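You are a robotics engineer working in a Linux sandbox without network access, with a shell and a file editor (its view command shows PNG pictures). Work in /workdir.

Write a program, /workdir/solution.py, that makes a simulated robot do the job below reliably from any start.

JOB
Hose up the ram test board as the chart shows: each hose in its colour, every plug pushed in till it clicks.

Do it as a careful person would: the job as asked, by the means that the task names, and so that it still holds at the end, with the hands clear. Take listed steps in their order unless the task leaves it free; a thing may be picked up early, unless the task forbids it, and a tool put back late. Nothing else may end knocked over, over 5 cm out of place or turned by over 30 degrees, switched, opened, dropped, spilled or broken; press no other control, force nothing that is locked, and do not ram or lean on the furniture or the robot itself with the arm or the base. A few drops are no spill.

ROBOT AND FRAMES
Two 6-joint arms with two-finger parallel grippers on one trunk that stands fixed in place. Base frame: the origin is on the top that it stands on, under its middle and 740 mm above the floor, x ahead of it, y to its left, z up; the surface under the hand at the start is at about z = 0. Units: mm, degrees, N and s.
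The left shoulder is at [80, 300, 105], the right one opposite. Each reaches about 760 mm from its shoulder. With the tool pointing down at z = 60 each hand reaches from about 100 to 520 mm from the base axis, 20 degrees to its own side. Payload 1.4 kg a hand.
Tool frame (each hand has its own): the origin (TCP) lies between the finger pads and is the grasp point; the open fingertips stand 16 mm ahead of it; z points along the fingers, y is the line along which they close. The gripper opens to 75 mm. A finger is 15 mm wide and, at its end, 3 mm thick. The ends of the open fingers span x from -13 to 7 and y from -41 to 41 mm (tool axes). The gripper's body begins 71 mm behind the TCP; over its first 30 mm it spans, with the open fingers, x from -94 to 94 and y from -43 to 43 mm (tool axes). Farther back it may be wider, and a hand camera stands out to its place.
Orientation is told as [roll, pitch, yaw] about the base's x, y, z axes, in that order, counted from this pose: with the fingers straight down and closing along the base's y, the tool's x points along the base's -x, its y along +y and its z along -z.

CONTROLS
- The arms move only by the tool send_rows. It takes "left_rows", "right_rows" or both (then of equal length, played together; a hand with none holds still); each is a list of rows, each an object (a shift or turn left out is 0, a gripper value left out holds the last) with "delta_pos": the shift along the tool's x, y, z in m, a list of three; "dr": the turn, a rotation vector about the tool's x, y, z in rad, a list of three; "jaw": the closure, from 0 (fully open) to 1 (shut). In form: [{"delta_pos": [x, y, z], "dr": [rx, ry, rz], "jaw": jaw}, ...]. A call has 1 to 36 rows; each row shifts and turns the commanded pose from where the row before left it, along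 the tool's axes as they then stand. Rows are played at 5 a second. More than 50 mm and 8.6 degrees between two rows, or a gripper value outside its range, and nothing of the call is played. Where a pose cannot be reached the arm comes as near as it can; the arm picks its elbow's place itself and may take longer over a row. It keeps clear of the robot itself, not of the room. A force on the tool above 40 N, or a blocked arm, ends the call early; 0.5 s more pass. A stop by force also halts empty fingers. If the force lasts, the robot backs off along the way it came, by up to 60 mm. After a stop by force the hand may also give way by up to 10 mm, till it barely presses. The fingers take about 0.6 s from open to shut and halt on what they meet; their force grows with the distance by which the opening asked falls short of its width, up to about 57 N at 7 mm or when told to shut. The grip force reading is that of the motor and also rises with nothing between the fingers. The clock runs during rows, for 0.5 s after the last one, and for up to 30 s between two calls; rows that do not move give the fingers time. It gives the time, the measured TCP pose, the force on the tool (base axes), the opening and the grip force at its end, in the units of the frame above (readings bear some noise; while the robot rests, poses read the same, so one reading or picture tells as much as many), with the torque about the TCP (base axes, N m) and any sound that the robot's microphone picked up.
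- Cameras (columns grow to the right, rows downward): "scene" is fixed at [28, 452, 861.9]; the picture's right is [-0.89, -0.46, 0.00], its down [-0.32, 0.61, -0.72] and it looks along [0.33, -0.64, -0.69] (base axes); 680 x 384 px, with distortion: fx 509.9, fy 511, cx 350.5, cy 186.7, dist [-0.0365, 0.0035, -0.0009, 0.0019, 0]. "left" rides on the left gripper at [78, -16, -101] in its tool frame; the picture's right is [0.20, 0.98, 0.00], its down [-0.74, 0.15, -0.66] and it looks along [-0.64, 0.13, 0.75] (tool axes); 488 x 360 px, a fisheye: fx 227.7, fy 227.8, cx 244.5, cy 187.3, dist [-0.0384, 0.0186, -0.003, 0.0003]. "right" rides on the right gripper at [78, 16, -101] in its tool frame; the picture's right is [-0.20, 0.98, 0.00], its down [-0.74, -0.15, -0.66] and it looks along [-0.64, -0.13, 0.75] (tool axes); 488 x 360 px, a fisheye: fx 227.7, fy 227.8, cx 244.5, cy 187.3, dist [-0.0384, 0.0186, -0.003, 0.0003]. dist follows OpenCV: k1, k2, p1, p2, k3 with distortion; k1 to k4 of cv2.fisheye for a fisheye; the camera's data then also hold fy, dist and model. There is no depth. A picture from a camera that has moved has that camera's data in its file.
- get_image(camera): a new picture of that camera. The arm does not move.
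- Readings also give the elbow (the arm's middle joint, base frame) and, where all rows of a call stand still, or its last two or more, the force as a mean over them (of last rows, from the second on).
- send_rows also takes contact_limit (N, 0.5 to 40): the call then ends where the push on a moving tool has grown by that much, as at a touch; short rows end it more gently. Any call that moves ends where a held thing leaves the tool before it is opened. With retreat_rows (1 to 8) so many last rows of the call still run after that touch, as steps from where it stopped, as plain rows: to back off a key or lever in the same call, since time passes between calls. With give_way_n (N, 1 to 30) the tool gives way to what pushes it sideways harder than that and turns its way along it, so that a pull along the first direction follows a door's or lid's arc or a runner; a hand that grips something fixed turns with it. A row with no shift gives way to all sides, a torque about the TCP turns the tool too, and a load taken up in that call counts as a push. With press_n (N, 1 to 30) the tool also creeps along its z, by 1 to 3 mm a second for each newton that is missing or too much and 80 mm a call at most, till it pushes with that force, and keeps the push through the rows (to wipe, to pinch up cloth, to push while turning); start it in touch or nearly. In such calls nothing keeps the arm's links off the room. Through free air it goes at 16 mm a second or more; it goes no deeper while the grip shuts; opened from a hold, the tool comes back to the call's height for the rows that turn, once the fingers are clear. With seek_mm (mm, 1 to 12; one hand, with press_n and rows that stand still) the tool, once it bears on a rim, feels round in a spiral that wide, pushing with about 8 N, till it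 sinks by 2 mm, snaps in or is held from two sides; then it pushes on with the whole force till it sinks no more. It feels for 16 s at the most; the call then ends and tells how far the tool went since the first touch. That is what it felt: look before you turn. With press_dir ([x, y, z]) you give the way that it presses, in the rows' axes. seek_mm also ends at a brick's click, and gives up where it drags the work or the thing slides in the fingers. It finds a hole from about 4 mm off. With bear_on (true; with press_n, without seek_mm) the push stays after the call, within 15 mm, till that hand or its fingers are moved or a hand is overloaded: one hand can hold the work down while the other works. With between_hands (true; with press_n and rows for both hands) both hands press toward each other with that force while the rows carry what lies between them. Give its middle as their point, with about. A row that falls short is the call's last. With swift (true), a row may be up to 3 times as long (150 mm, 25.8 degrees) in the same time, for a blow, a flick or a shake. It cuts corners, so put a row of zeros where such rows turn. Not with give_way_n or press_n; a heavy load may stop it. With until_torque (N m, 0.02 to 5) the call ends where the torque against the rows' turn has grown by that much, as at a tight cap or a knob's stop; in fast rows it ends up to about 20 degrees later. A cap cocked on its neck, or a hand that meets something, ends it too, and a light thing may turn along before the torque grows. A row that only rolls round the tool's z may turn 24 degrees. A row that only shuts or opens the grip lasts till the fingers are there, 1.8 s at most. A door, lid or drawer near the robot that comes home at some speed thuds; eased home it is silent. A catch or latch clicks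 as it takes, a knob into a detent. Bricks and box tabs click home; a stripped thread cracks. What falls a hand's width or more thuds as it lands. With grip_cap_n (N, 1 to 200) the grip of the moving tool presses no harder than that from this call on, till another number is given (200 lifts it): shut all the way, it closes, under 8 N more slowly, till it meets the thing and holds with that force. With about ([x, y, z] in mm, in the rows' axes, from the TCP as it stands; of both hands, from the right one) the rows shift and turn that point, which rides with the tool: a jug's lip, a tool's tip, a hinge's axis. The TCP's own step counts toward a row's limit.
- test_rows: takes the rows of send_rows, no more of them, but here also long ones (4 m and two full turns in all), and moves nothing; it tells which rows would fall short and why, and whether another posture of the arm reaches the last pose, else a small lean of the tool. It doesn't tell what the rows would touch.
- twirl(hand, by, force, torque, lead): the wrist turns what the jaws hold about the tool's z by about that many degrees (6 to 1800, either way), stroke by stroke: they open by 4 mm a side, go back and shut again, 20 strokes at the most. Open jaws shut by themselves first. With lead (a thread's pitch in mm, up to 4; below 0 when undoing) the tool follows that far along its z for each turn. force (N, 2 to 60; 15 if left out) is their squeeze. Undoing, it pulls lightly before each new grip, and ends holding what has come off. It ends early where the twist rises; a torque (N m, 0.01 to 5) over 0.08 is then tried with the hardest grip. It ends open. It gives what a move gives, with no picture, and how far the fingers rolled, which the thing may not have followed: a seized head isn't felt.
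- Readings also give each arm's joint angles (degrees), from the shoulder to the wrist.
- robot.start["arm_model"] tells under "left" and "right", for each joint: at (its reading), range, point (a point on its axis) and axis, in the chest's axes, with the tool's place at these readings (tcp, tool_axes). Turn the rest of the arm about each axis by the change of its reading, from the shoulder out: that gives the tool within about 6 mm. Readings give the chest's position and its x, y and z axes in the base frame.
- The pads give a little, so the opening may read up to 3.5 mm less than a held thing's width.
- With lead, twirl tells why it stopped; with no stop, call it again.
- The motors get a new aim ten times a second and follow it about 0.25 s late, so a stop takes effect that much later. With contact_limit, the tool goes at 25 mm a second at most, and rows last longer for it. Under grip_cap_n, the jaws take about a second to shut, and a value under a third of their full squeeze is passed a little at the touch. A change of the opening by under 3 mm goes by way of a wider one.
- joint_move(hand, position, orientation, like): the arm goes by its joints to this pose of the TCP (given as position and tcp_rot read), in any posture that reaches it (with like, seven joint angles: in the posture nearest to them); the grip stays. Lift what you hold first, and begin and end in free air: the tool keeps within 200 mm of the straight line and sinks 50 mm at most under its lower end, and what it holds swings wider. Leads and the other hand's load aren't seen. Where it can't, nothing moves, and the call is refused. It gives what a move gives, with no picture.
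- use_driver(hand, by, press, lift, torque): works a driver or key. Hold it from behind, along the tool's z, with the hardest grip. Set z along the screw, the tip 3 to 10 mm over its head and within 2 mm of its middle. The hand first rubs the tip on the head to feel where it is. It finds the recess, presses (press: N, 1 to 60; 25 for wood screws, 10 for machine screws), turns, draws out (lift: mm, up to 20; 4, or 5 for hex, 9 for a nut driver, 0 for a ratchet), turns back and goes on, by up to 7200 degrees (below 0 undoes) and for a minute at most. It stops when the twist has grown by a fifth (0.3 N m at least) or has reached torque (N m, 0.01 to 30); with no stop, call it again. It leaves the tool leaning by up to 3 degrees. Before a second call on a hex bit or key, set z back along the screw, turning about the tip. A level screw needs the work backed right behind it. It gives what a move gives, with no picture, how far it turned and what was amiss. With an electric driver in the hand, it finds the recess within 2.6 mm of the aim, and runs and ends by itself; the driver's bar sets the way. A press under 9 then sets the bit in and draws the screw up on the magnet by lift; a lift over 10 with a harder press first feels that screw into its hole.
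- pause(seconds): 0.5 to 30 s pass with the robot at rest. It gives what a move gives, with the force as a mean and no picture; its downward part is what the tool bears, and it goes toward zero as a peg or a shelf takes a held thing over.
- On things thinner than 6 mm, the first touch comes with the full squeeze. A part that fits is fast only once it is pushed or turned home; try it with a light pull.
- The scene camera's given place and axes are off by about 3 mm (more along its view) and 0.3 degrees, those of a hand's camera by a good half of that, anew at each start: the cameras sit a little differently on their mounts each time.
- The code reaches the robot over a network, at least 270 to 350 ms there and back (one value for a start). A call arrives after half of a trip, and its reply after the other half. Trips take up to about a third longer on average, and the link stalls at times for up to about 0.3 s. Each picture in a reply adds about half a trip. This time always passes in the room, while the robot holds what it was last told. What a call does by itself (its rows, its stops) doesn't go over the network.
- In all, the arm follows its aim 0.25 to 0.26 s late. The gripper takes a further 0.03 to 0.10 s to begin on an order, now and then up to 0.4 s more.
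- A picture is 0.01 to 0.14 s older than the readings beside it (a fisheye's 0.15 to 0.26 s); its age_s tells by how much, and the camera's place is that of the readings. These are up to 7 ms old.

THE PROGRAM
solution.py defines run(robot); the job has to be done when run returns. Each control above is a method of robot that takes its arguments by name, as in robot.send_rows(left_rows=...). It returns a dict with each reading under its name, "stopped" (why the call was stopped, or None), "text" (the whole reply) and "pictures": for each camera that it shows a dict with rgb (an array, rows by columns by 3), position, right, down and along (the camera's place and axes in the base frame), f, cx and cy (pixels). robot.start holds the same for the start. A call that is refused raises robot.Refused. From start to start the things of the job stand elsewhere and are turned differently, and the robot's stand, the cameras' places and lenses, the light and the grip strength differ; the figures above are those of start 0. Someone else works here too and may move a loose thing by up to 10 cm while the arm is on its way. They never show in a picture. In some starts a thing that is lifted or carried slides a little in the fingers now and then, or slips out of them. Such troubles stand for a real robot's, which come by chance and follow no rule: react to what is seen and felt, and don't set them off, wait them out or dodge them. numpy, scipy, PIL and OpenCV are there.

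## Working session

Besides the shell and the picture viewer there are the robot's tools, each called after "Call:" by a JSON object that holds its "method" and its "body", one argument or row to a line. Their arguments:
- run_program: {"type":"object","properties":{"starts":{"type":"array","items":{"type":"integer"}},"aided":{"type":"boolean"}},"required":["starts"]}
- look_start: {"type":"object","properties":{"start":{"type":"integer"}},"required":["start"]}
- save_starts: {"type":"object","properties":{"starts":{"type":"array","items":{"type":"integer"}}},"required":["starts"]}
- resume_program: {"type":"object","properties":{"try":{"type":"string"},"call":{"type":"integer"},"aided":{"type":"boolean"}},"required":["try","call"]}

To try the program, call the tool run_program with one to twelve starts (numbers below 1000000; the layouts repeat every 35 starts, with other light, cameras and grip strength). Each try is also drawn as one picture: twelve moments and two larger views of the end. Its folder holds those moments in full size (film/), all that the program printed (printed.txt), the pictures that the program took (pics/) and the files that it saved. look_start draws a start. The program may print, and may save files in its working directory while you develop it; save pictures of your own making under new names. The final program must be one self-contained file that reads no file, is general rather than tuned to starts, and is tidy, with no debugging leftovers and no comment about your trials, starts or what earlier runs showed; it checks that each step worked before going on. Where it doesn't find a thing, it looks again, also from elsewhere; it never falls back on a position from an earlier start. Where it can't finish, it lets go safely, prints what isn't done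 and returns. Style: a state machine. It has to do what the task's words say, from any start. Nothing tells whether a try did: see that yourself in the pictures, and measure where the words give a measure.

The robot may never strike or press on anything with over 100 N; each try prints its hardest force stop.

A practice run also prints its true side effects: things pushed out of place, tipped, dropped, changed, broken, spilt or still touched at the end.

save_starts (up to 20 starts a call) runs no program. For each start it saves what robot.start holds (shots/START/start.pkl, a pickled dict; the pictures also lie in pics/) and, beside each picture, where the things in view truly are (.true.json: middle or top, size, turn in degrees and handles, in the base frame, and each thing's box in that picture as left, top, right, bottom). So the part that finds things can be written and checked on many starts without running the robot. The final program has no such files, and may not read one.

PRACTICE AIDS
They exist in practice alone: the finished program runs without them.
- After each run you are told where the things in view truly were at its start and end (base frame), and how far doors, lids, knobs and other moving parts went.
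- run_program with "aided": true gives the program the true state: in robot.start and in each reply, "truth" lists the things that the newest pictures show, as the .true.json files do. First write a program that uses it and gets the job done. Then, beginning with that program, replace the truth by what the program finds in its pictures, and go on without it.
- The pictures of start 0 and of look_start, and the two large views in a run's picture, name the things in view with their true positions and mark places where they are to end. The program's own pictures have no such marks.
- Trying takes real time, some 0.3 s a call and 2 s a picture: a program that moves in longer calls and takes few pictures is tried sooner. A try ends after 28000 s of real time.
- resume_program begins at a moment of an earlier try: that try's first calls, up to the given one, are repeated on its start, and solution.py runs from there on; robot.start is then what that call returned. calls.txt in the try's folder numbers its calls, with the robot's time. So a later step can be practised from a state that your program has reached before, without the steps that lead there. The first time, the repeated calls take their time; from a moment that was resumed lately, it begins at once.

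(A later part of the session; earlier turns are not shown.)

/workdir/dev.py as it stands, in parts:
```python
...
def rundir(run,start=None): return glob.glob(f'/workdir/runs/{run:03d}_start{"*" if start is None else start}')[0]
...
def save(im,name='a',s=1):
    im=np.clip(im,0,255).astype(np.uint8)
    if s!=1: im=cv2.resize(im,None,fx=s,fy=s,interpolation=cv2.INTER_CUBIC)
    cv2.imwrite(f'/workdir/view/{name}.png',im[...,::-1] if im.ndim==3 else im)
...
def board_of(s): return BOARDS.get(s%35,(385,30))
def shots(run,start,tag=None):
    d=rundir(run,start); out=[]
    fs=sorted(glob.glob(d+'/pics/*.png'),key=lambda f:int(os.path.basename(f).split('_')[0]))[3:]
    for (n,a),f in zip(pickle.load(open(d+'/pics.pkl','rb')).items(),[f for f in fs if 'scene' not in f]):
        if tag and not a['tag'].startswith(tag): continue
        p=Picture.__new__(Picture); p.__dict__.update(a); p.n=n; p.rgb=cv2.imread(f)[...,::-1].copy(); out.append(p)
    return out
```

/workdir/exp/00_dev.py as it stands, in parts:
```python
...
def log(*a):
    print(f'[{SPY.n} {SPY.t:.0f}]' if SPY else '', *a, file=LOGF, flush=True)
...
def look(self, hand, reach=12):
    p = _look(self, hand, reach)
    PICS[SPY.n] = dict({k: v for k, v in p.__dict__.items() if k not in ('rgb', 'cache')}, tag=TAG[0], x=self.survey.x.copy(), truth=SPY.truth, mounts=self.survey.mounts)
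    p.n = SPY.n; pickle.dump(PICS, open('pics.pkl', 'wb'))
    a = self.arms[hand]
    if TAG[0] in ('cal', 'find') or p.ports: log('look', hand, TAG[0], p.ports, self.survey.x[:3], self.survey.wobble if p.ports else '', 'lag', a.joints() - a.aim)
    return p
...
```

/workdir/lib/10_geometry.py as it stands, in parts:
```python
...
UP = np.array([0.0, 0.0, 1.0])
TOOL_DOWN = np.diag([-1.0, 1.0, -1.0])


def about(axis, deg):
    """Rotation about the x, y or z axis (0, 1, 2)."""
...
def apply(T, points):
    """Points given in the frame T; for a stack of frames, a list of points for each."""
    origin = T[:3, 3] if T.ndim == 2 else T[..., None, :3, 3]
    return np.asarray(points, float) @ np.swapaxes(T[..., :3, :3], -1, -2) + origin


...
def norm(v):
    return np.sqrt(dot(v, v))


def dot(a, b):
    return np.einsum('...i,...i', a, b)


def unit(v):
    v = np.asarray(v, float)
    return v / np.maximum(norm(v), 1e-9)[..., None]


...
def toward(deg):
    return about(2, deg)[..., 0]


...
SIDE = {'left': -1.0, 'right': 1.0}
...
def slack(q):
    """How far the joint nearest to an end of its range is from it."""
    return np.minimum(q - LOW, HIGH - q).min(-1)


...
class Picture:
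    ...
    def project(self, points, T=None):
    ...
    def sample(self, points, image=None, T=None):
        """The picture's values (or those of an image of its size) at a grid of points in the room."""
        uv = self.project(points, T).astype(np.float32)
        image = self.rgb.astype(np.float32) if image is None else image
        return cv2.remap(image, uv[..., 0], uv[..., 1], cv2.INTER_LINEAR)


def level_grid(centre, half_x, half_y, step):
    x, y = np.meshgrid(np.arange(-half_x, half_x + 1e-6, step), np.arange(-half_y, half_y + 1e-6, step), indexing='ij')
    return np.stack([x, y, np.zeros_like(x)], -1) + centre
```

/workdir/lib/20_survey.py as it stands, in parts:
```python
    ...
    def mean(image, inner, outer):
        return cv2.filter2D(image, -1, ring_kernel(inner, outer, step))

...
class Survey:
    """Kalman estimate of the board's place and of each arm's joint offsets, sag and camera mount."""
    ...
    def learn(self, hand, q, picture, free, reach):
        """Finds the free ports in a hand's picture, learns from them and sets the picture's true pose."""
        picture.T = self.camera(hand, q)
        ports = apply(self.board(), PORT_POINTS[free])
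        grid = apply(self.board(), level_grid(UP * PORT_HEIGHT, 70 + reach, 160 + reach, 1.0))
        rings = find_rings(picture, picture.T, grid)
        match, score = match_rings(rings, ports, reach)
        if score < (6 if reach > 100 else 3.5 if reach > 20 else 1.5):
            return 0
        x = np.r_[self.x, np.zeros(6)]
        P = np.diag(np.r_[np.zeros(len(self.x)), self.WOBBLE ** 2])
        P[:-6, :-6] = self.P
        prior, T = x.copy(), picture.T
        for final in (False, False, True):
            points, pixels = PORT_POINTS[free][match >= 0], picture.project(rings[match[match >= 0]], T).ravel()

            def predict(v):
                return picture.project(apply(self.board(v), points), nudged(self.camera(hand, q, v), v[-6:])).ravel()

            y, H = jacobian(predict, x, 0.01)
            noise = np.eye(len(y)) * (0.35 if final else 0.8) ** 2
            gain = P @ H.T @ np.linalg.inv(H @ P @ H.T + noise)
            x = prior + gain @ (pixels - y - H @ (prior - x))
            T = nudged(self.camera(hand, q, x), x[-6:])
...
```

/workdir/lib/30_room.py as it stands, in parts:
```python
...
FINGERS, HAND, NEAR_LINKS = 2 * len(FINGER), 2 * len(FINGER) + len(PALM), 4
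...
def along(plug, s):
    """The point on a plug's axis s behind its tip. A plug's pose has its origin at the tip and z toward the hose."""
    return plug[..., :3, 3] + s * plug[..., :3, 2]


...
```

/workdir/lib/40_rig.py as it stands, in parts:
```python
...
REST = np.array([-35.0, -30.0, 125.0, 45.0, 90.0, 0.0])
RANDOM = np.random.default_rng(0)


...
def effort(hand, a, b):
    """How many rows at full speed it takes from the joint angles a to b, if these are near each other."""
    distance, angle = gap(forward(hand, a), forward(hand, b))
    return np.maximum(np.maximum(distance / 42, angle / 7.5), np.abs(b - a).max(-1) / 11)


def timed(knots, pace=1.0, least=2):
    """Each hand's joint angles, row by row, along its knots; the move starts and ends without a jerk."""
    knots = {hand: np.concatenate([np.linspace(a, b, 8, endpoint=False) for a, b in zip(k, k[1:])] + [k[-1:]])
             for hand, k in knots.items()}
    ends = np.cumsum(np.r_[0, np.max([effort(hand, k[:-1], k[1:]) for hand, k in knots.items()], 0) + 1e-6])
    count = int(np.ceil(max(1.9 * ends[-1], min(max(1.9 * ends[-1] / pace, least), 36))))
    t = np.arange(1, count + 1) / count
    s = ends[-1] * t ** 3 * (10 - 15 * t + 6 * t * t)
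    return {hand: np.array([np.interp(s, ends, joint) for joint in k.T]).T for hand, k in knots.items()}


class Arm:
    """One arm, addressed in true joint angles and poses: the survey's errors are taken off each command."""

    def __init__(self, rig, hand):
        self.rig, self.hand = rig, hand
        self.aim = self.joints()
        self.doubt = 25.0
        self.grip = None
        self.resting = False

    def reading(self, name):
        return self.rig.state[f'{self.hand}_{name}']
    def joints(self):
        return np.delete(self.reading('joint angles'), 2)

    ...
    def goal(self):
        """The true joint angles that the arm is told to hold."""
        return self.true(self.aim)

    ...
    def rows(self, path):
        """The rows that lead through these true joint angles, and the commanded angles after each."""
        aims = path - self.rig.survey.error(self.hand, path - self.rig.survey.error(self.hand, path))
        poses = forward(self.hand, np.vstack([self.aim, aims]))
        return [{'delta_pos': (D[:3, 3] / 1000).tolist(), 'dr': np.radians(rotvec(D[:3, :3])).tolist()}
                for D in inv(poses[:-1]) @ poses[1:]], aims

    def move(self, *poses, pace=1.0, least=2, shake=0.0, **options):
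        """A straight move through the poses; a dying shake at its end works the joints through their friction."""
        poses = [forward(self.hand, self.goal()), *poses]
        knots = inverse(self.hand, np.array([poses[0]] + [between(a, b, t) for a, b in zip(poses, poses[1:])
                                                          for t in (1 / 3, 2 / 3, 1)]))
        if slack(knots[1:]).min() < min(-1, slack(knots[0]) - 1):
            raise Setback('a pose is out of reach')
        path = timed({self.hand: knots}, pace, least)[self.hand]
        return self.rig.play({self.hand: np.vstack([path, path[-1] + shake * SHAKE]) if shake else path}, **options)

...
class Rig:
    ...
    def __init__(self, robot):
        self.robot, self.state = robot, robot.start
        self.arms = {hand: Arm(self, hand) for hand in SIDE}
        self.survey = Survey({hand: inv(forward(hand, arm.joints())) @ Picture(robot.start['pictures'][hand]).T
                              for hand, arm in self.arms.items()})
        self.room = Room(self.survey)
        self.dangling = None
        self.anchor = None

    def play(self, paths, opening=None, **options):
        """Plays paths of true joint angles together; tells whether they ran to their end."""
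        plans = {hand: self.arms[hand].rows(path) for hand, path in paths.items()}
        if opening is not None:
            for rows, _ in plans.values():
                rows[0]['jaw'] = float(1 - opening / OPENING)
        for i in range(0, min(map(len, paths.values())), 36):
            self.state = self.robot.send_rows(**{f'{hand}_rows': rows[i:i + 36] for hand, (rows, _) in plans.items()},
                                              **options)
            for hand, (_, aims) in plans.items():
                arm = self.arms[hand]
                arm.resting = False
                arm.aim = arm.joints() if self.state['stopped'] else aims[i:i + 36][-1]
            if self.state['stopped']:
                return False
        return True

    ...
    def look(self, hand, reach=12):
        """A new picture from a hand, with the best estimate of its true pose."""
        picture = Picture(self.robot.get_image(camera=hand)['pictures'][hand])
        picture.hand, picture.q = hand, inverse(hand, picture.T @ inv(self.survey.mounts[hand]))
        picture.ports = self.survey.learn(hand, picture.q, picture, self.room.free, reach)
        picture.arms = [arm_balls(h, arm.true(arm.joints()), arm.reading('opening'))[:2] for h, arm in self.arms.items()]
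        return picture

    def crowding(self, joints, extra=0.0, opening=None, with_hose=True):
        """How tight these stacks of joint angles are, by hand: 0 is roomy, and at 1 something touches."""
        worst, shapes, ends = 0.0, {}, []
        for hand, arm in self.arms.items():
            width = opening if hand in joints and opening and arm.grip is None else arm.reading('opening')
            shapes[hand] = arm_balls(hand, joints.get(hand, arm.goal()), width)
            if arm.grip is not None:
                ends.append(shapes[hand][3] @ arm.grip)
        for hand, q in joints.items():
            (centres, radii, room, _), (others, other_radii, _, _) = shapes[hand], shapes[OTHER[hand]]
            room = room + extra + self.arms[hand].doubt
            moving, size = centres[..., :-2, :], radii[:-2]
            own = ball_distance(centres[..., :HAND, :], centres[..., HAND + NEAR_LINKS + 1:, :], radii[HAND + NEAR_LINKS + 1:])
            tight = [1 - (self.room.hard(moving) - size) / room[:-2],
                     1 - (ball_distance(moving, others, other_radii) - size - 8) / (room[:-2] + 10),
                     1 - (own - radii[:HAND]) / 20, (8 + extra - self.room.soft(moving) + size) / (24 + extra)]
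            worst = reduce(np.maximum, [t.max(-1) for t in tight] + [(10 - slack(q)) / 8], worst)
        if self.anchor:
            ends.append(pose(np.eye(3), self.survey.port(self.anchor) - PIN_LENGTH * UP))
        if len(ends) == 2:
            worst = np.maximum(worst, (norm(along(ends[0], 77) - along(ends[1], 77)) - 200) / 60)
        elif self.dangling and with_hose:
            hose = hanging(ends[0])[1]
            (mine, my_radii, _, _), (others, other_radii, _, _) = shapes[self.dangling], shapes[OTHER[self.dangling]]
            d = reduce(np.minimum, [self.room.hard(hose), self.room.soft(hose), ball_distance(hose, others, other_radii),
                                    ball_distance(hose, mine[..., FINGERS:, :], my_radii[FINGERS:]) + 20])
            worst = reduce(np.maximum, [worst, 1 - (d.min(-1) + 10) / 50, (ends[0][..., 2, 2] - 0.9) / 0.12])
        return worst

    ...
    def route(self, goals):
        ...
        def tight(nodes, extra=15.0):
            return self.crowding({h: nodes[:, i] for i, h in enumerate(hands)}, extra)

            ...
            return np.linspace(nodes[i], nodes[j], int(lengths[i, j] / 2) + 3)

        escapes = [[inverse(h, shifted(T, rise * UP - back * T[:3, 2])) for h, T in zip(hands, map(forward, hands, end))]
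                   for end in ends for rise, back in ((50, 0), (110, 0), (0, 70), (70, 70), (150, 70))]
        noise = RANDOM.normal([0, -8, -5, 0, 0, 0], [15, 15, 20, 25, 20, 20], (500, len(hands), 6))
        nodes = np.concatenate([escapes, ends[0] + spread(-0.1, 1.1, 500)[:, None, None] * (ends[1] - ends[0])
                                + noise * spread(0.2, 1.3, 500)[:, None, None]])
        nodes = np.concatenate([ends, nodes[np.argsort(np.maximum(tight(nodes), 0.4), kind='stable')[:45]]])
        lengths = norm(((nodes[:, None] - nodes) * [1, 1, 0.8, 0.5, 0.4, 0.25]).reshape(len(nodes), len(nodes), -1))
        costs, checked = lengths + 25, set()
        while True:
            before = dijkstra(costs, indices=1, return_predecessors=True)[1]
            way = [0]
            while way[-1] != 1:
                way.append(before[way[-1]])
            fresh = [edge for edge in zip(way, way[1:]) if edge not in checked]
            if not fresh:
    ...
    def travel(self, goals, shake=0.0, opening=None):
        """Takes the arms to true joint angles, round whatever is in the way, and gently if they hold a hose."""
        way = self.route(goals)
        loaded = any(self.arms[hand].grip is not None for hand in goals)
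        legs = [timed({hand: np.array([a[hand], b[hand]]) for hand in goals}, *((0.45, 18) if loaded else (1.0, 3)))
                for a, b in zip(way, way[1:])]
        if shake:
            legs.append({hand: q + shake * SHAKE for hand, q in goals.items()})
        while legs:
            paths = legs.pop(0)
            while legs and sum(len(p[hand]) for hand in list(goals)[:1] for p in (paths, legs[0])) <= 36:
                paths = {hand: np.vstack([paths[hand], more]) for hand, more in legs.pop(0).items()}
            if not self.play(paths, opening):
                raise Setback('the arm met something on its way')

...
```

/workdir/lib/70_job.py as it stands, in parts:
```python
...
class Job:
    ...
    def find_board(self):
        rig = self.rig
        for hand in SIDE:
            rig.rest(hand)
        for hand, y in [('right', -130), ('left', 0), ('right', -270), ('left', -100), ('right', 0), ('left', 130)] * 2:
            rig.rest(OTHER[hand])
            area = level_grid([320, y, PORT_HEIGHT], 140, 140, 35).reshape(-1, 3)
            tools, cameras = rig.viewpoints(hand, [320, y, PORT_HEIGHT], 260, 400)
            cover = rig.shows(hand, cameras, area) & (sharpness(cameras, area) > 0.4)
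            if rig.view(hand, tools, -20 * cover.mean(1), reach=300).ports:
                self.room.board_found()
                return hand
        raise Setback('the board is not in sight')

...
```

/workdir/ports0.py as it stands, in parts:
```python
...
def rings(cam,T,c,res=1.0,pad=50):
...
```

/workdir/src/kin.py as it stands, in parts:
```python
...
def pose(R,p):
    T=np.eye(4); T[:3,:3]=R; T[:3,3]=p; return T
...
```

```bash
cd /workdir; python3 - <<'E'
s=open('lib/40_rig.py').read()
a=s.index("def timed("); b=s.index("class Arm:")
s=s[:a]+'''def timed(knots, pace=1.0, ramp=2):
    """Each hand's joint angles, row by row, along its knots; the speed rises and falls smoothly over ramp rows."""
    knots = {hand: np.concatenate([np.linspace(a, b, 8, endpoint=False) for a, b in zip(k, k[1:])] + [k[-1:]])
             for hand, k in knots.items()}
    ends = np.cumsum(np.r_[0, np.max([effort(hand, k[:-1], k[1:]) for hand, k in knots.items()], 0) + 1e-6])
    count = int(np.ceil(max(ends[-1] + ramp, min(ends[-1] / pace + ramp, 36), 2 * ramp)))
    t = np.arange(count) + 0.5
    s = np.cumsum(np.sin(np.pi / 2 * np.minimum(np.minimum(t, count - t) / ramp, 1)) ** 2)
    return {hand: np.array([np.interp(s / s[-1], ends / ends[-1], joint) for joint in k.T]).T for hand, k in knots.items()}


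'''+s[b:]
s=s.replace("pace=1.0, least=2, shake=0.0, **options):","pace=1.0, ramp=2, shake=0.0, **options):").replace("timed({self.hand: knots}, pace, least)","timed({self.hand: knots}, pace, ramp)")
s=s.replace("*((0.45, 18) if loaded else (1.0, 3)))","*((0.7, 9) if loaded else (1.0, 2)))")
s=s.replace("1 - (own - radii[:HAND]) / 20,","(55 - own + radii[:HAND]) / 23,")
s=s.replace("""            for hand, (_, aims) in plans.items():
                arm = self.arms[hand]
                arm.resting = False
                arm.aim = arm.joints() if self.state['stopped'] else aims[i:i + 36][-1]
            if self.state['stopped']:
                return False
""","""            barred = [hand for hand in paths if any(key.startswith(f'{hand} hand out of reach') for key in self.state)]
            stopped = self.state['stopped'] or barred
            for hand, (_, aims) in plans.items():
                arm = self.arms[hand]
                arm.aim, arm.resting = arm.joints() if stopped else aims[i:i + 36][-1], False
                if hand in barred:
                    arm.barred = np.vstack([arm.barred, arm.goal()])
            if stopped:
                return False
""")
s=s.replace("        self.resting = False\n","        self.resting = False\n        self.barred = np.full((1, 6), 999.0)\n")
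s=s.replace("            worst = reduce(np.maximum, [t.max(-1) for t in tight] + [(10 - slack(q)) / 8], worst)","            tight.append(0.9 - norm((q[..., None, :] - self.arms[hand].barred) * LEVERS) / 25)\n            worst = reduce(np.maximum, [t.max(-1) for t in tight] + [(10 - slack(q)) / 8], worst)")
s=s.replace("[1, 1, 0.8, 0.5, 0.4, 0.25]","LEVERS").replace("RANDOM = np","LEVERS = np.array([1, 1, 0.8, 0.6, 0.5, 0.4])\nRANDOM = np")
open('lib/40_rig.py','w').write(s)
s=open('lib/20_survey.py').read()
s=s.replace("""        prior, T = x.copy(), picture.T
""","""        prior, T = x.copy(), picture.T
        if reach > 100:
            x[:2] += (rings[match] - ports)[match >= 0, :2].mean(0)
""").replace("(6 if reach > 100","(5.2 if reach > 100")
open('lib/20_survey.py','w').write(s)
s=open('lib/70_job.py').read()
s=s.replace("[('right', -130), ('left', 0), ('right', -270), ('left', -100), ('right', 0), ('left', 130)]","[('left', -30), ('right', -200), ('left', -120), ('right', -60), ('right', -290), ('left', 90)]")
open('lib/70_job.py','w').write(s)
E
cat > q.py <<'E'
from dev import *
for s in (0,1,3,4,6,7,9,28):
    row=[]
    for p in shots(10,s,'find')[:6]:
        S=Survey(p.mounts); n=S.learn(p.hand,p.q,p,np.ones(10,bool),300)
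        row.append(f'{n} {(S.x[:2]-board_of(s)).round().astype(int) if n else ""}')
    print(s,' | '.join(row))
ims=[]
for s in (4,7): 
    P=shots(10,s,'scan'); print(len(P)); ims+=[p.rgb[:200] for p in P]
ims+=[ims[0]*0]*(-len(ims)%4)
save(np.vstack([np.hstack(ims[i:i+4]) for i in range(0,len(ims),4)]))
E
python3 q.py
```

```text
0 0  | 0  | 0  | 7 [-4  1] | 0  | 0 
1 8 [ 3 -8] | 0  | 7 [-4 -5] | 9 [-10  -8] | 6 [12 -5] | 0 
3 0  | 8 [4 2] | 0  | 9 [4 1] | 9 [7 3] | 8 [-2 -1]
4 8 [12 -3] | 9 [-3 -2] | 0  | 9 [-5 -3] | 10 [16 -3] | 0 
6 8 [-5 -5] | 0  | 8 [ 0 -8] | 0  | 0  | 0 
7 7 [12 -9] | 10 [11 -1] | 0  | 8 [10 -2]
9 0  | 6 [  2 -12] | 0  | 9 [-18  -7] | 9 [16 -7] | 7 [-8 -7]
28 7 [5 3] | 9 [ 9 -4] | 6 [ 9 -4] | 9 [ 5 -7] | 0  | 0 
12
10
```

View /workdir/view/a.png

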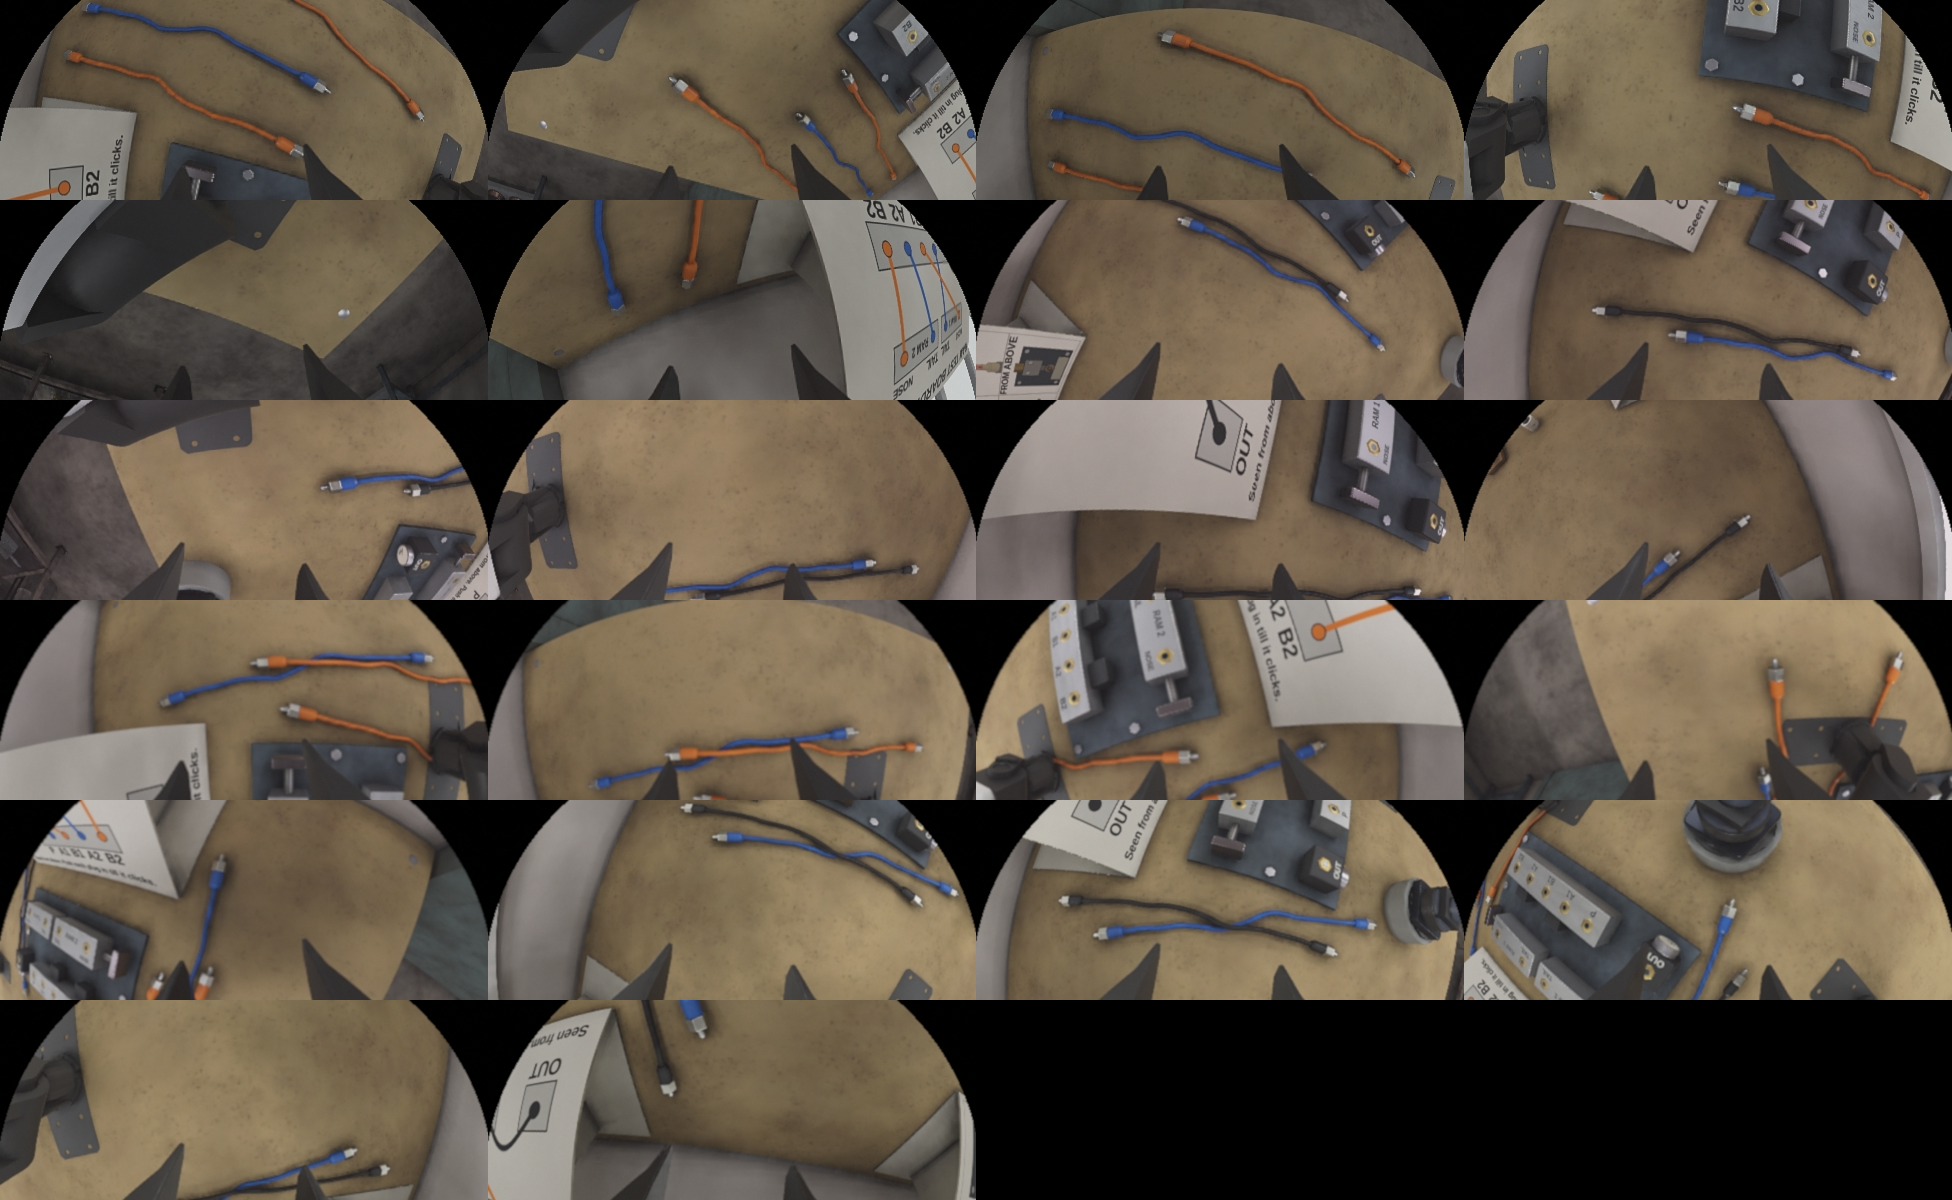

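```bash
cd /workdir; cat > q.py <<'E'
from dev import *
ims=[]
for s in (4,7,28):
    for p in shots(10,s,'close'):
        T=[t for t in p.truth if t['name'].endswith('hose plug')]
        if not T: continue
        t=min(T,key=lambda t:norm(t['centre']-p.T[:3,3])); c=np.array(t['centre']); c[2]=7.5
        g=apply(pose(about(2,t['yaw']+90),c),level_grid([0,0,0],45,24,0.25))
        ims.append(p.sample(g))
print(len(ims)); ims+=[ims[0]*0]*(-len(ims)%9)
save(np.vstack([np.hstack(ims[i:i+9]) for i in range(0,len(ims),9)]))
E
python3 q.py
```

```text
24
```

View /workdir/view/a.png

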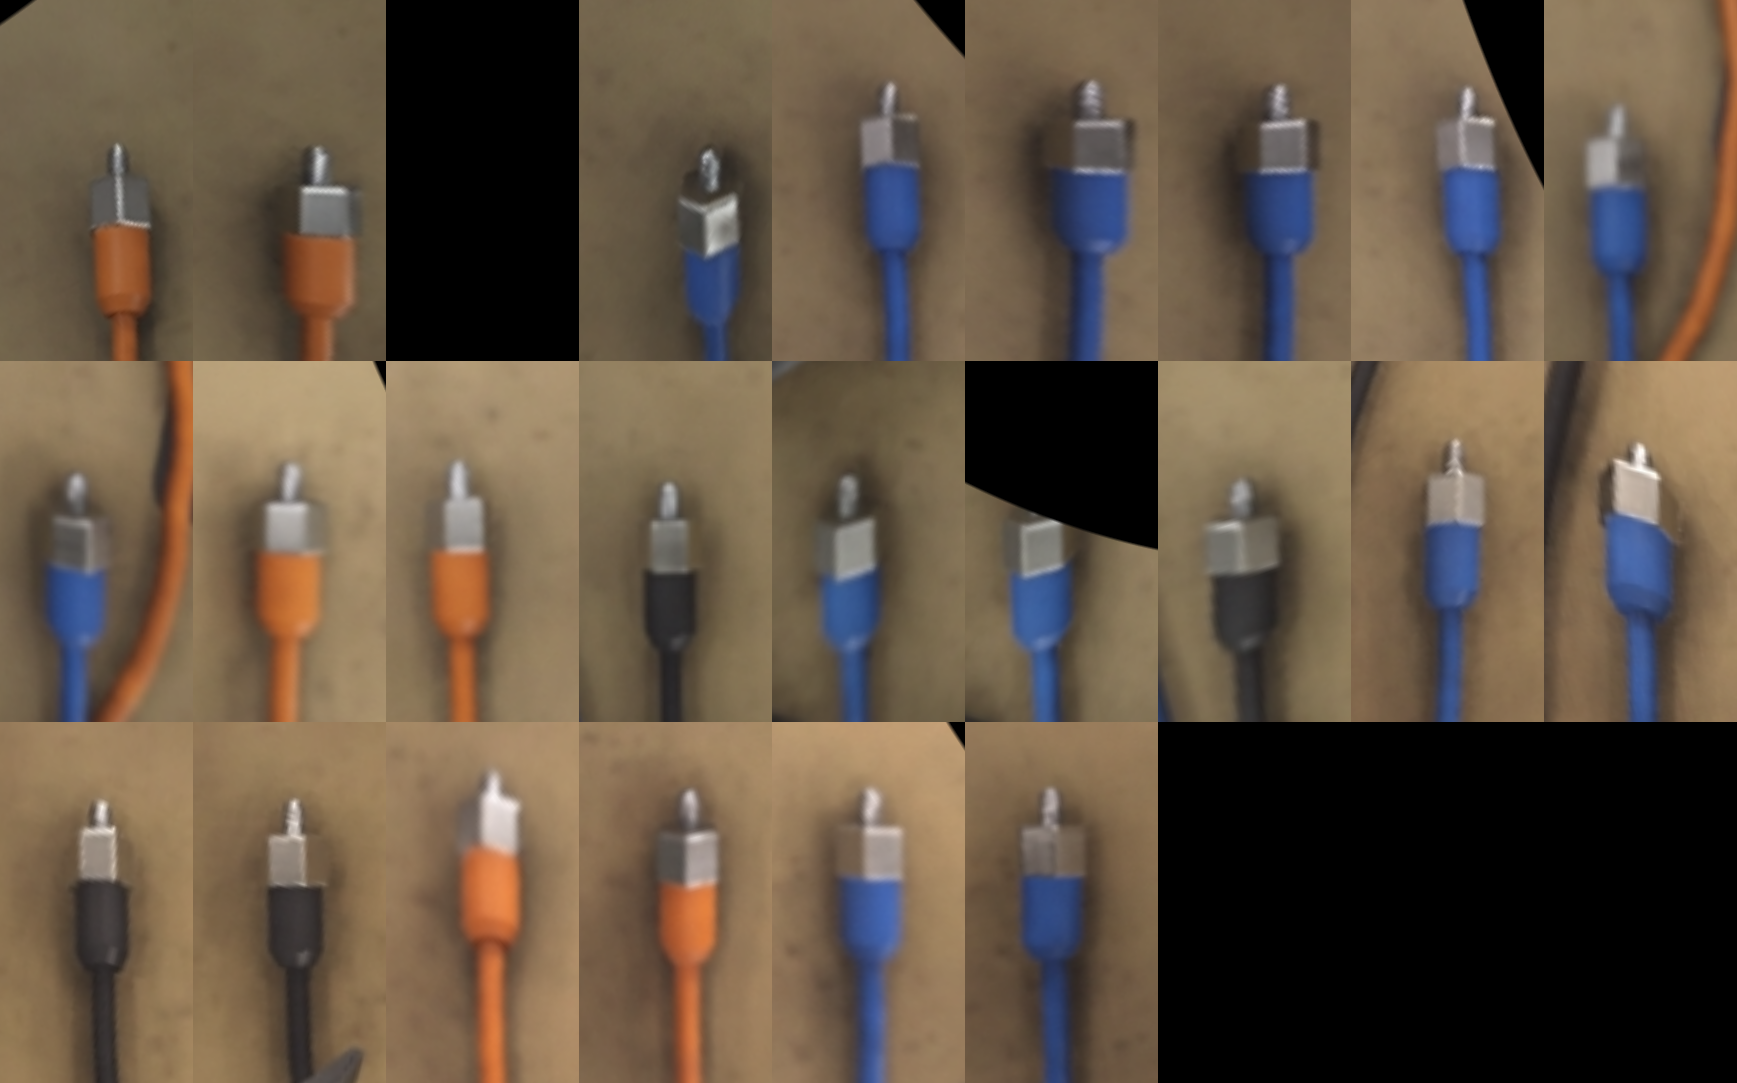

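```bash
cd /workdir; cat > lib/35_plugs.py <<'E'


# ---------------------------------------------------------------- seeing plugs

WOOD = np.array([165.0, 130.0, 90.0])
SLEEVE_MIDDLE = 31.0


def wood_colour(rgb):
    """The middle colour of the bench top in a picture, if it shows enough of it."""
    pixels = rgb[::3, ::3].reshape(-1, 3).astype(float)
    r, g, b = pixels.T
    wood = pixels[(g > 60) & (r > 1.03 * g) & (r < 1.55 * g) & (b < 0.85 * g) & (b > 0.45 * g)]
    return np.median(wood, 0) if len(wood) > 0.08 * len(pixels) else None


def shares(rgb):
    """For each hose colour, and for bare metal, how much each pixel of a balanced picture belongs to it."""
    r, g, b = rgb.astype(np.float32).transpose(2, 0, 1)
    top = np.maximum(np.maximum(r, g), b) + 1
    orange = np.clip(((r - g) / (r + g + 20) - 0.15) / 0.13, 0, 1)
    blue = np.clip(((b - r) / (b + r + 20) - 0.16) / 0.2, 0, 1)
    black = np.clip(np.log(95 / top) / 0.8, 0, 1) * (1 - blue) * (1 - orange)
    metal = np.clip((0.24 - np.abs(r - b) / (r + b + 20)) / 0.14, 0, 1) * np.clip((top - 55) / 35, 0, 1)
    return {'orange': orange, 'blue': blue, 'black': black, 'metal': metal}


def patch(lengths, widths, radius=0.0):
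    """Points on a plug: behind its tip, to its side, and toward the eye, as far as they lie on a round of that radius."""
    return np.array([[s, u, np.sqrt(max(radius ** 2 - u ** 2, 0))] for s in lengths for u in widths])


PATCHES = [patch((26, 29, 32, 35), (-5.4, -3.8, 3.8, 5.4)), patch((26, 29, 32, 35), (-9.2, -7.6, 7.6, 9.2)),
           patch((45, 50, 55, 60, 65), (-1.8, 0, 1.8)), patch((45, 50, 55, 60, 65), (-5.8, -4.2, 4.2, 5.8)),
           patch((23.1, 24.8), (-4, -1.3, 1.3, 4), 6.5), patch((20.9, 19.2), (-4, -1.3, 1.3, 4), 7.0),
           patch((3, 7), (0,), 2.2), patch((13, 16, 19), (-2.5, 2.5), 7.0)]
PATCH_POINTS = np.concatenate(PATCHES) - [SLEEVE_MIDDLE, 0, 0]
PATCH_MEANS = np.repeat(np.diag([1 / len(p) for p in PATCHES]), [len(p) for p in PATCHES], 0)


def features(picture, colour, centres, axes):
    """How well the sleeve's sides, the hose's sides, the sleeve's end and the metal fit plugs of these poses."""
    side = unit(np.cross(axes, picture.T[:3, 3] - centres))
    points = centres[:, None] + PATCH_POINTS @ np.stack([axes, side, np.cross(side, axes)], 1)
    own = picture.sample(points, picture.shares[colour]) @ PATCH_MEANS
    metal = picture.sample(points[:, -8:], picture.shares['metal']).mean(1)
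    return np.column_stack([own[:, 0:6:2] - own[:, 1:6:2], metal])


def likeness(pictures, colour, centres, axes):
    """About 1 for a plug that shows well in all the pictures, and below 0.4 where there is none."""
    parts = [np.mean([features(p, colour, centres[i:i + 4000], axes[i:i + 4000]) for p in pictures], 0)
             for i in range(0, len(centres), 4000)]
    parts = np.concatenate(parts)
    return parts @ [0.27, 0.25, 0.25, 0.08] + 0.25 * parts[:, :3].min(1)


def refine(pictures, colour, centre, axis, freedom):
    """The best pose near this one, by a shrinking random search; freedom scales the steps along x, y and z."""
    mean, root = np.r_[centre, axis], np.diag(np.r_[3.0 * freedom, 0.15 * freedom])
    for _ in range(10):
        tries = mean + RANDOM.normal(size=(300, 6)) @ root.T
        tries[:, 3:] = unit(tries[:, 3:])
        best = tries[np.argsort(-likeness(pictures, colour, tries[:, :3], tries[:, 3:]))[:40]]
        mean = best.mean(0)
        root = np.linalg.cholesky(np.cov(best.T) + 0.15 * root @ root.T + 1e-9 * np.eye(6))
    return mean[:3], unit(mean[3:])


def plug_pose(centre, axis):
    side = unit(np.cross([1.0, 0.3, 0.1], axis))
    return pose(np.column_stack([np.cross(side, axis), side, axis]), centre - SLEEVE_MIDDLE * axis)


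def find_plugs(pictures, colour, points, axes, freedom, count):
    """Plugs with their sleeve near one of the points and their hose leaving along one of the axes, best first."""
    def filled(offsets):
        return np.mean([np.concatenate([p.sample(part[:, None] + offsets @ p.T[:3, :3].T, p.shares[colour]).mean(1)
                                        for part in np.array_split(points, len(points) // 30000 + 1)])
                        for p in pictures], 0) if len(points) else np.zeros(0)

    points = points[filled(np.zeros((1, 3))) > 0.45]
    ring = toward(np.arange(0, 360, 45))
    blob = filled(4 * ring) - 0.6 * filled(14 * ring)
    points = points[np.argsort(-blob)[:min(600, (blob > 0.3).sum())]]
    if not len(points):
        return []
    scores = likeness(pictures, colour, np.repeat(points, len(axes), 0), np.tile(axes, (len(points), 1)))
    scores, found = scores.reshape(len(points), -1), []
    while len(found) < count and scores.max() > 0.2:
        i, j = np.unravel_index(scores.argmax(), scores.shape)
        centre, axis = refine(pictures, colour, points[i], axes[j], np.asarray(freedom, float))
        found.append((likeness(pictures, colour, centre[None], axis[None])[0], plug_pose(centre, axis)))
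        scores[norm(points - points[i]) < 12] = 0
    return sorted(found, key=lambda item: -item[0])
E
python3 - <<'E'
s=open('/workdir/lib/40_rig.py').read()
s=s.replace("RANDOM = np.random.default_rng(0)\n","")
s=s.replace("        picture.arms = [","        self.woods[hand] += [wood for wood in [wood_colour(picture.rgb)] if wood is not None]\n        picture.shares = shares(picture.rgb * (WOOD / np.median(self.woods[hand] or [WOOD], 0)))\n        picture.arms = [")
s=s.replace("        self.dangling = None\n","        self.woods = {hand: [] for hand in SIDE}\n        self.dangling = None\n")
open('/workdir/lib/40_rig.py','w').write(s)
s=open('/workdir/lib/10_geometry.py').read()
s=s.replace("TOOL_DOWN = np.diag([-1.0, 1.0, -1.0])\n","TOOL_DOWN = np.diag([-1.0, 1.0, -1.0])\nRANDOM = np.random.default_rng(0)\n")
open('/workdir/lib/10_geometry.py','w').write(s)
s=open('/workdir/exp/00_dev.py').read()
s=s.replace("('rgb', 'cache')","('rgb', 'shares')")
open('/workdir/exp/00_dev.py','w').write(s)
s=open('/workdir/dev.py').read()
s=s.replace("        if tag and not a['tag'].startswith(tag): continue\n","").replace("out.append(p)\n    return out","""out.append(p)
        w=wood_colour(p.rgb); woods[p.hand]+=[w] if w is not None else []; p.gain=WOOD/np.median(woods[p.hand] or [WOOD],0)
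    out=[p for p in out if not tag or p.tag.startswith(tag)]
    for p in out: p.shares=shares(p.rgb*p.gain)
    return out""").replace("d=rundir(run,start); out=[]","d=rundir(run,start); out=[]; woods={h:[] for h in SIDE}")
s+='''
def draw(im,p,plug,col=(0,255,0),k=1,off=(0,0)):
    a=plug[:3,2]; side=unit(np.cross(a,p.T[:3,3]-plug[:3,3]))
    prof=[(0,2.2),(10,2.2),(10,7.2),(22,7.2),(22,6.5),(38,6.5),(42,3),(65,3)]; pts=[along(plug,s)+u*side for s,u in prof]+[along(plug,s)-u*side for s,u in prof[::-1]]
    cv2.polylines(im,[(((p.project(np.array(pts))-off+.5)*k-.5)*16).astype(np.int32)],True,col,1,cv2.LINE_AA,4)
def crop(p,plug,half=30,k=4,more=()):
    c=p.project(along(plug,30)).round().astype(int); im=cv2.getRectSubPix(p.rgb,(2*half+1,2*half+1),tuple(map(float,c))); im=cv2.resize(im,None,fx=k,fy=k,interpolation=cv2.INTER_CUBIC)
    draw(im,p,plug,k=k,off=c-half)
    for m in more: draw(im,p,m,(255,0,255),k=k,off=c-half)
    return im
def sheet(ims,cols,name='a'):
    ims=list(ims)+[ims[0]*0]*(-len(ims)%cols); save(np.vstack([np.hstack(ims[i:i+cols]) for i in range(0,len(ims),cols)]),name)
def label(im,t): cv2.putText(im,t,(3,14),0,.45,(255,255,0),1,cv2.LINE_AA); return im
'''
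open('/workdir/dev.py','w').write(s)
E
cat > q.py <<'E'
from dev import *
import time
for s in (4,7,28):
    P=shots(10,s,'scan'); T=np.array([t['centre'] for p in P for t in p.truth if t['name'].endswith('hose plug')]); N=[t['name'] for p in P for t in p.truth if t['name'].endswith('hose plug')]
    x,y=P[-1].x[:2]; res={}; t0=time.time()
    for col in('black','blue','orange'):
        good={};bad=[]
        for p in P:
            pts=level_grid([(x+230)/2,y-285*SIDE[p.hand],7.5],(x+370)/2,170,2.5).reshape(-1,3); d=p.T[:3,3]-pts; pts=pts[228*d[:,2]/dot(d,d)>0.35]
            for sc,pl in find_plugs([p],col,pts,toward(np.arange(0,360,15)),[1,1,0],5):
                e=norm((T-along(pl,21))[:,:2])+np.array([0 if n.startswith(col) else 99 for n in N])
                if e.min()<16: good.setdefault(tuple((T[e.argmin()][:2]).astype(int).tolist()),[]).append(round(float(sc),2))
                elif sc>.3: bad.append((round(float(sc),2),p.n,along(pl,21)[:2].astype(int).tolist()))
        print(s,col,good,'\n     BAD',sorted(bad)[::-1][:5])
    print(time.time()-t0)
E
python3 q.py
```

```text
4 black {(288, 168): [0.34]} 
     BAD [(0.65, 88, [531, -437]), (0.61, 88, [557, -403]), (0.6, 84, [24, -233]), (0.59, 84, [24, -232]), (0.59, 76, [-69, -367])]
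4 blue {(338, -363): [0.43], (182, 162): [0.42, 0.28, 0.71], (503, 243): [0.58]} 
     BAD [(0.78, 88, [670, -396]), (0.78, 88, [670, -396]), (0.66, 79, [676, -397]), (0.64, 79, [677, -397]), (0.63, 73, [353, -354])]
4 orange {(342, -281): [0.94, 0.67, 0.94, 0.97], (180, -396): [0.83, 0.96, 0.83]} 
     BAD [(0.98, 88, [672, -323]), (0.96, 79, [512, -488]), (0.94, 88, [671, -323]), (0.85, 79, [677, -322]), (0.8, 73, [678, -320])]
9.154536247253418
7 black {(469, 136): [0.47, 0.55]} 
     BAD [(0.54, 89, [345, 317]), (0.53, 89, [375, 54]), (0.49, 59, [101, -516]), (0.45, 81, [23, 61]), (0.42, 69, [190, -421])]
7 blue {(431, -361): [0.51, 0.51, 0.35, 0.45], (105, -420): [0.47, 0.58], (397, 167): [0.54, 0.58, 0.51, 0.49], (84, 58): [0.42, 0.47, 0.84]} 
     BAD []
7 orange {(307, -395): [0.9, 0.84, 0.88, 0.8], (275, -335): [0.87, 0.84, 0.85, 0.75], (-24, -410): [0.66, 0.9], (-48, -262): [0.85]} 
     BAD [(0.53, 66, [32, -280]), (0.51, 66, [68, -399]), (0.5, 64, [248, -399]), (0.47, 61, [182, -402]), (0.47, 61, [162, -320])]
8.578094005584717
28 black {(339, 61): [0.52]} 
     BAD [(0.61, 77, [234, 19]), (0.6, 89, [34, -283]), (0.58, 75, [255, 214]), (0.56, 75, [140, 265]), (0.54, 69, [9, 21])]
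28 blue {(190, 110): [0.69, 0.54], (521, 101): [0.52, 0.55], (274, -466): [0.7, 0.41, 0.46], (-38, -354): [0.68]} 
     BAD [(0.39, 93, [33, -384]), (0.37, 95, [47, -382]), (0.35, 95, [17, -370]), (0.35, 93, [94, -400]), (0.34, 95, [232, -463])]
28 orange {(407, -481): [0.92, 0.68, 0.86], (83, -549): [0.65, 0.87, 0.84], (-4, -469): [0.55, 0.89, 0.91], (318, -392): [0.91, 0.4, 0.81]} 
     BAD [(0.57, 93, [171, -431]), (0.53, 91, [381, -487]), (0.51, 89, [185, -426]), (0.5, 95, [166, -433]), (0.49, 91, [210, -512])]
7.874138593673706
```

```bash
cd /workdir; grep "look" runs/010_start4/log.txt | cut -c1-95 | sed -n '1,40p' | awk 'NR%2==1'; cat > q2.py <<'E'
from dev import *
ims=[]
for s,ns in ((4,(97,99)),(7,(59,83,85)),(28,(71,75,89))):
    for p in shots(10,s,'scan'):
        if p.n in ns or (s==4 and p.hand=='left' and len(ims)<2):
            S=p.shares; ims+=[np.clip(p.rgb*p.gain,0,255)[:190],255*np.dstack([S['orange'],S['black'],S['blue']])[:190]]
sheet(ims,4)
E
python3 q2.py
```

```text
[4 19] look right find 0 [ 300. -120.    0.]  lag [-0.3 -0.3  0.5 -0.2 -0.2  0.2]
[10 42] look right find 0 [ 300. -120.    0.]  lag [-0.2 -0.3  0.5 -0.6 -0.3 -0.2]
[16 68] look right find 0 [ 300. -120.    0.]  lag [-0.1 -0.4  0.4 -0.4 -0.2  0.3]
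[22 92] look right find 0 [ 300. -120.    0.]  lag [-0.2 -0.3  0.4 -0.4 -0.2 -0.3]
[27 110] look left cal 10 [378.6 -71.2   0.4] [-0.   0.   0.1  0.1  0.1  0. ] lag [-0.   0.1  0
[33 134] look left cal 8 [378.4 -69.6   0. ] [ 0.   0.  -0.1  0.  -0.3  0.3] lag [-0.1 -0.1  0.
[39 157] look left cal 8 [380.  -65.6   0.2] [ 0.  -0.1  0.   0.7 -0.4 -0.2] lag [-0.1 -0.1  0.
[43 171] look left cal 9 [379.5 -67.3  -0.1] [-0.1  0.2  0.1 -0.2  0.1 -0.2] lag [-0.2 -0.5  0.
[48 192] look right cal 10 [389.1 -59.1   1.4] [-0.   0.   0.   0.1 -0.2  0. ] lag [-0.   0.1 -
[55 220] look right cal 9 [390.6 -58.6   1.6] [ 0.1 -0.   0.1  0.3  0.2 -1. ] lag [ 0.3  0.  -0
[59 236] look right cal 9 [390.8 -58.3   1.7] [ 0.1 -0.1 -0.  -0.1  0.  -0.1] lag [ 0.1  0.4 -0
[66 260] look right cal 9 [391.  -59.3   1.7] [ 0.3  0.1  0.1  0.  -0.5  1.3] lag [-0.3  0.4 -0
[73 284] look right scan 3 [390.6 -59.7   1.7] [-0.2 -0.1  0.1 -0.3  0.6 -0. ] lag [ 0.1 -0.1  
[101 379] look left scan 3 [389.7 -59.2   1.8] [ 0.3  0.2 -0.1 -0.4 -0.3 -1.1] lag [-0.4 -0.3  
[114 432] look left close 3 [389.4 -58.7   1.9] [-0.2  0.2 -0.4 -0.2  0.8  0.3] lag [-0.1  0.1 
```

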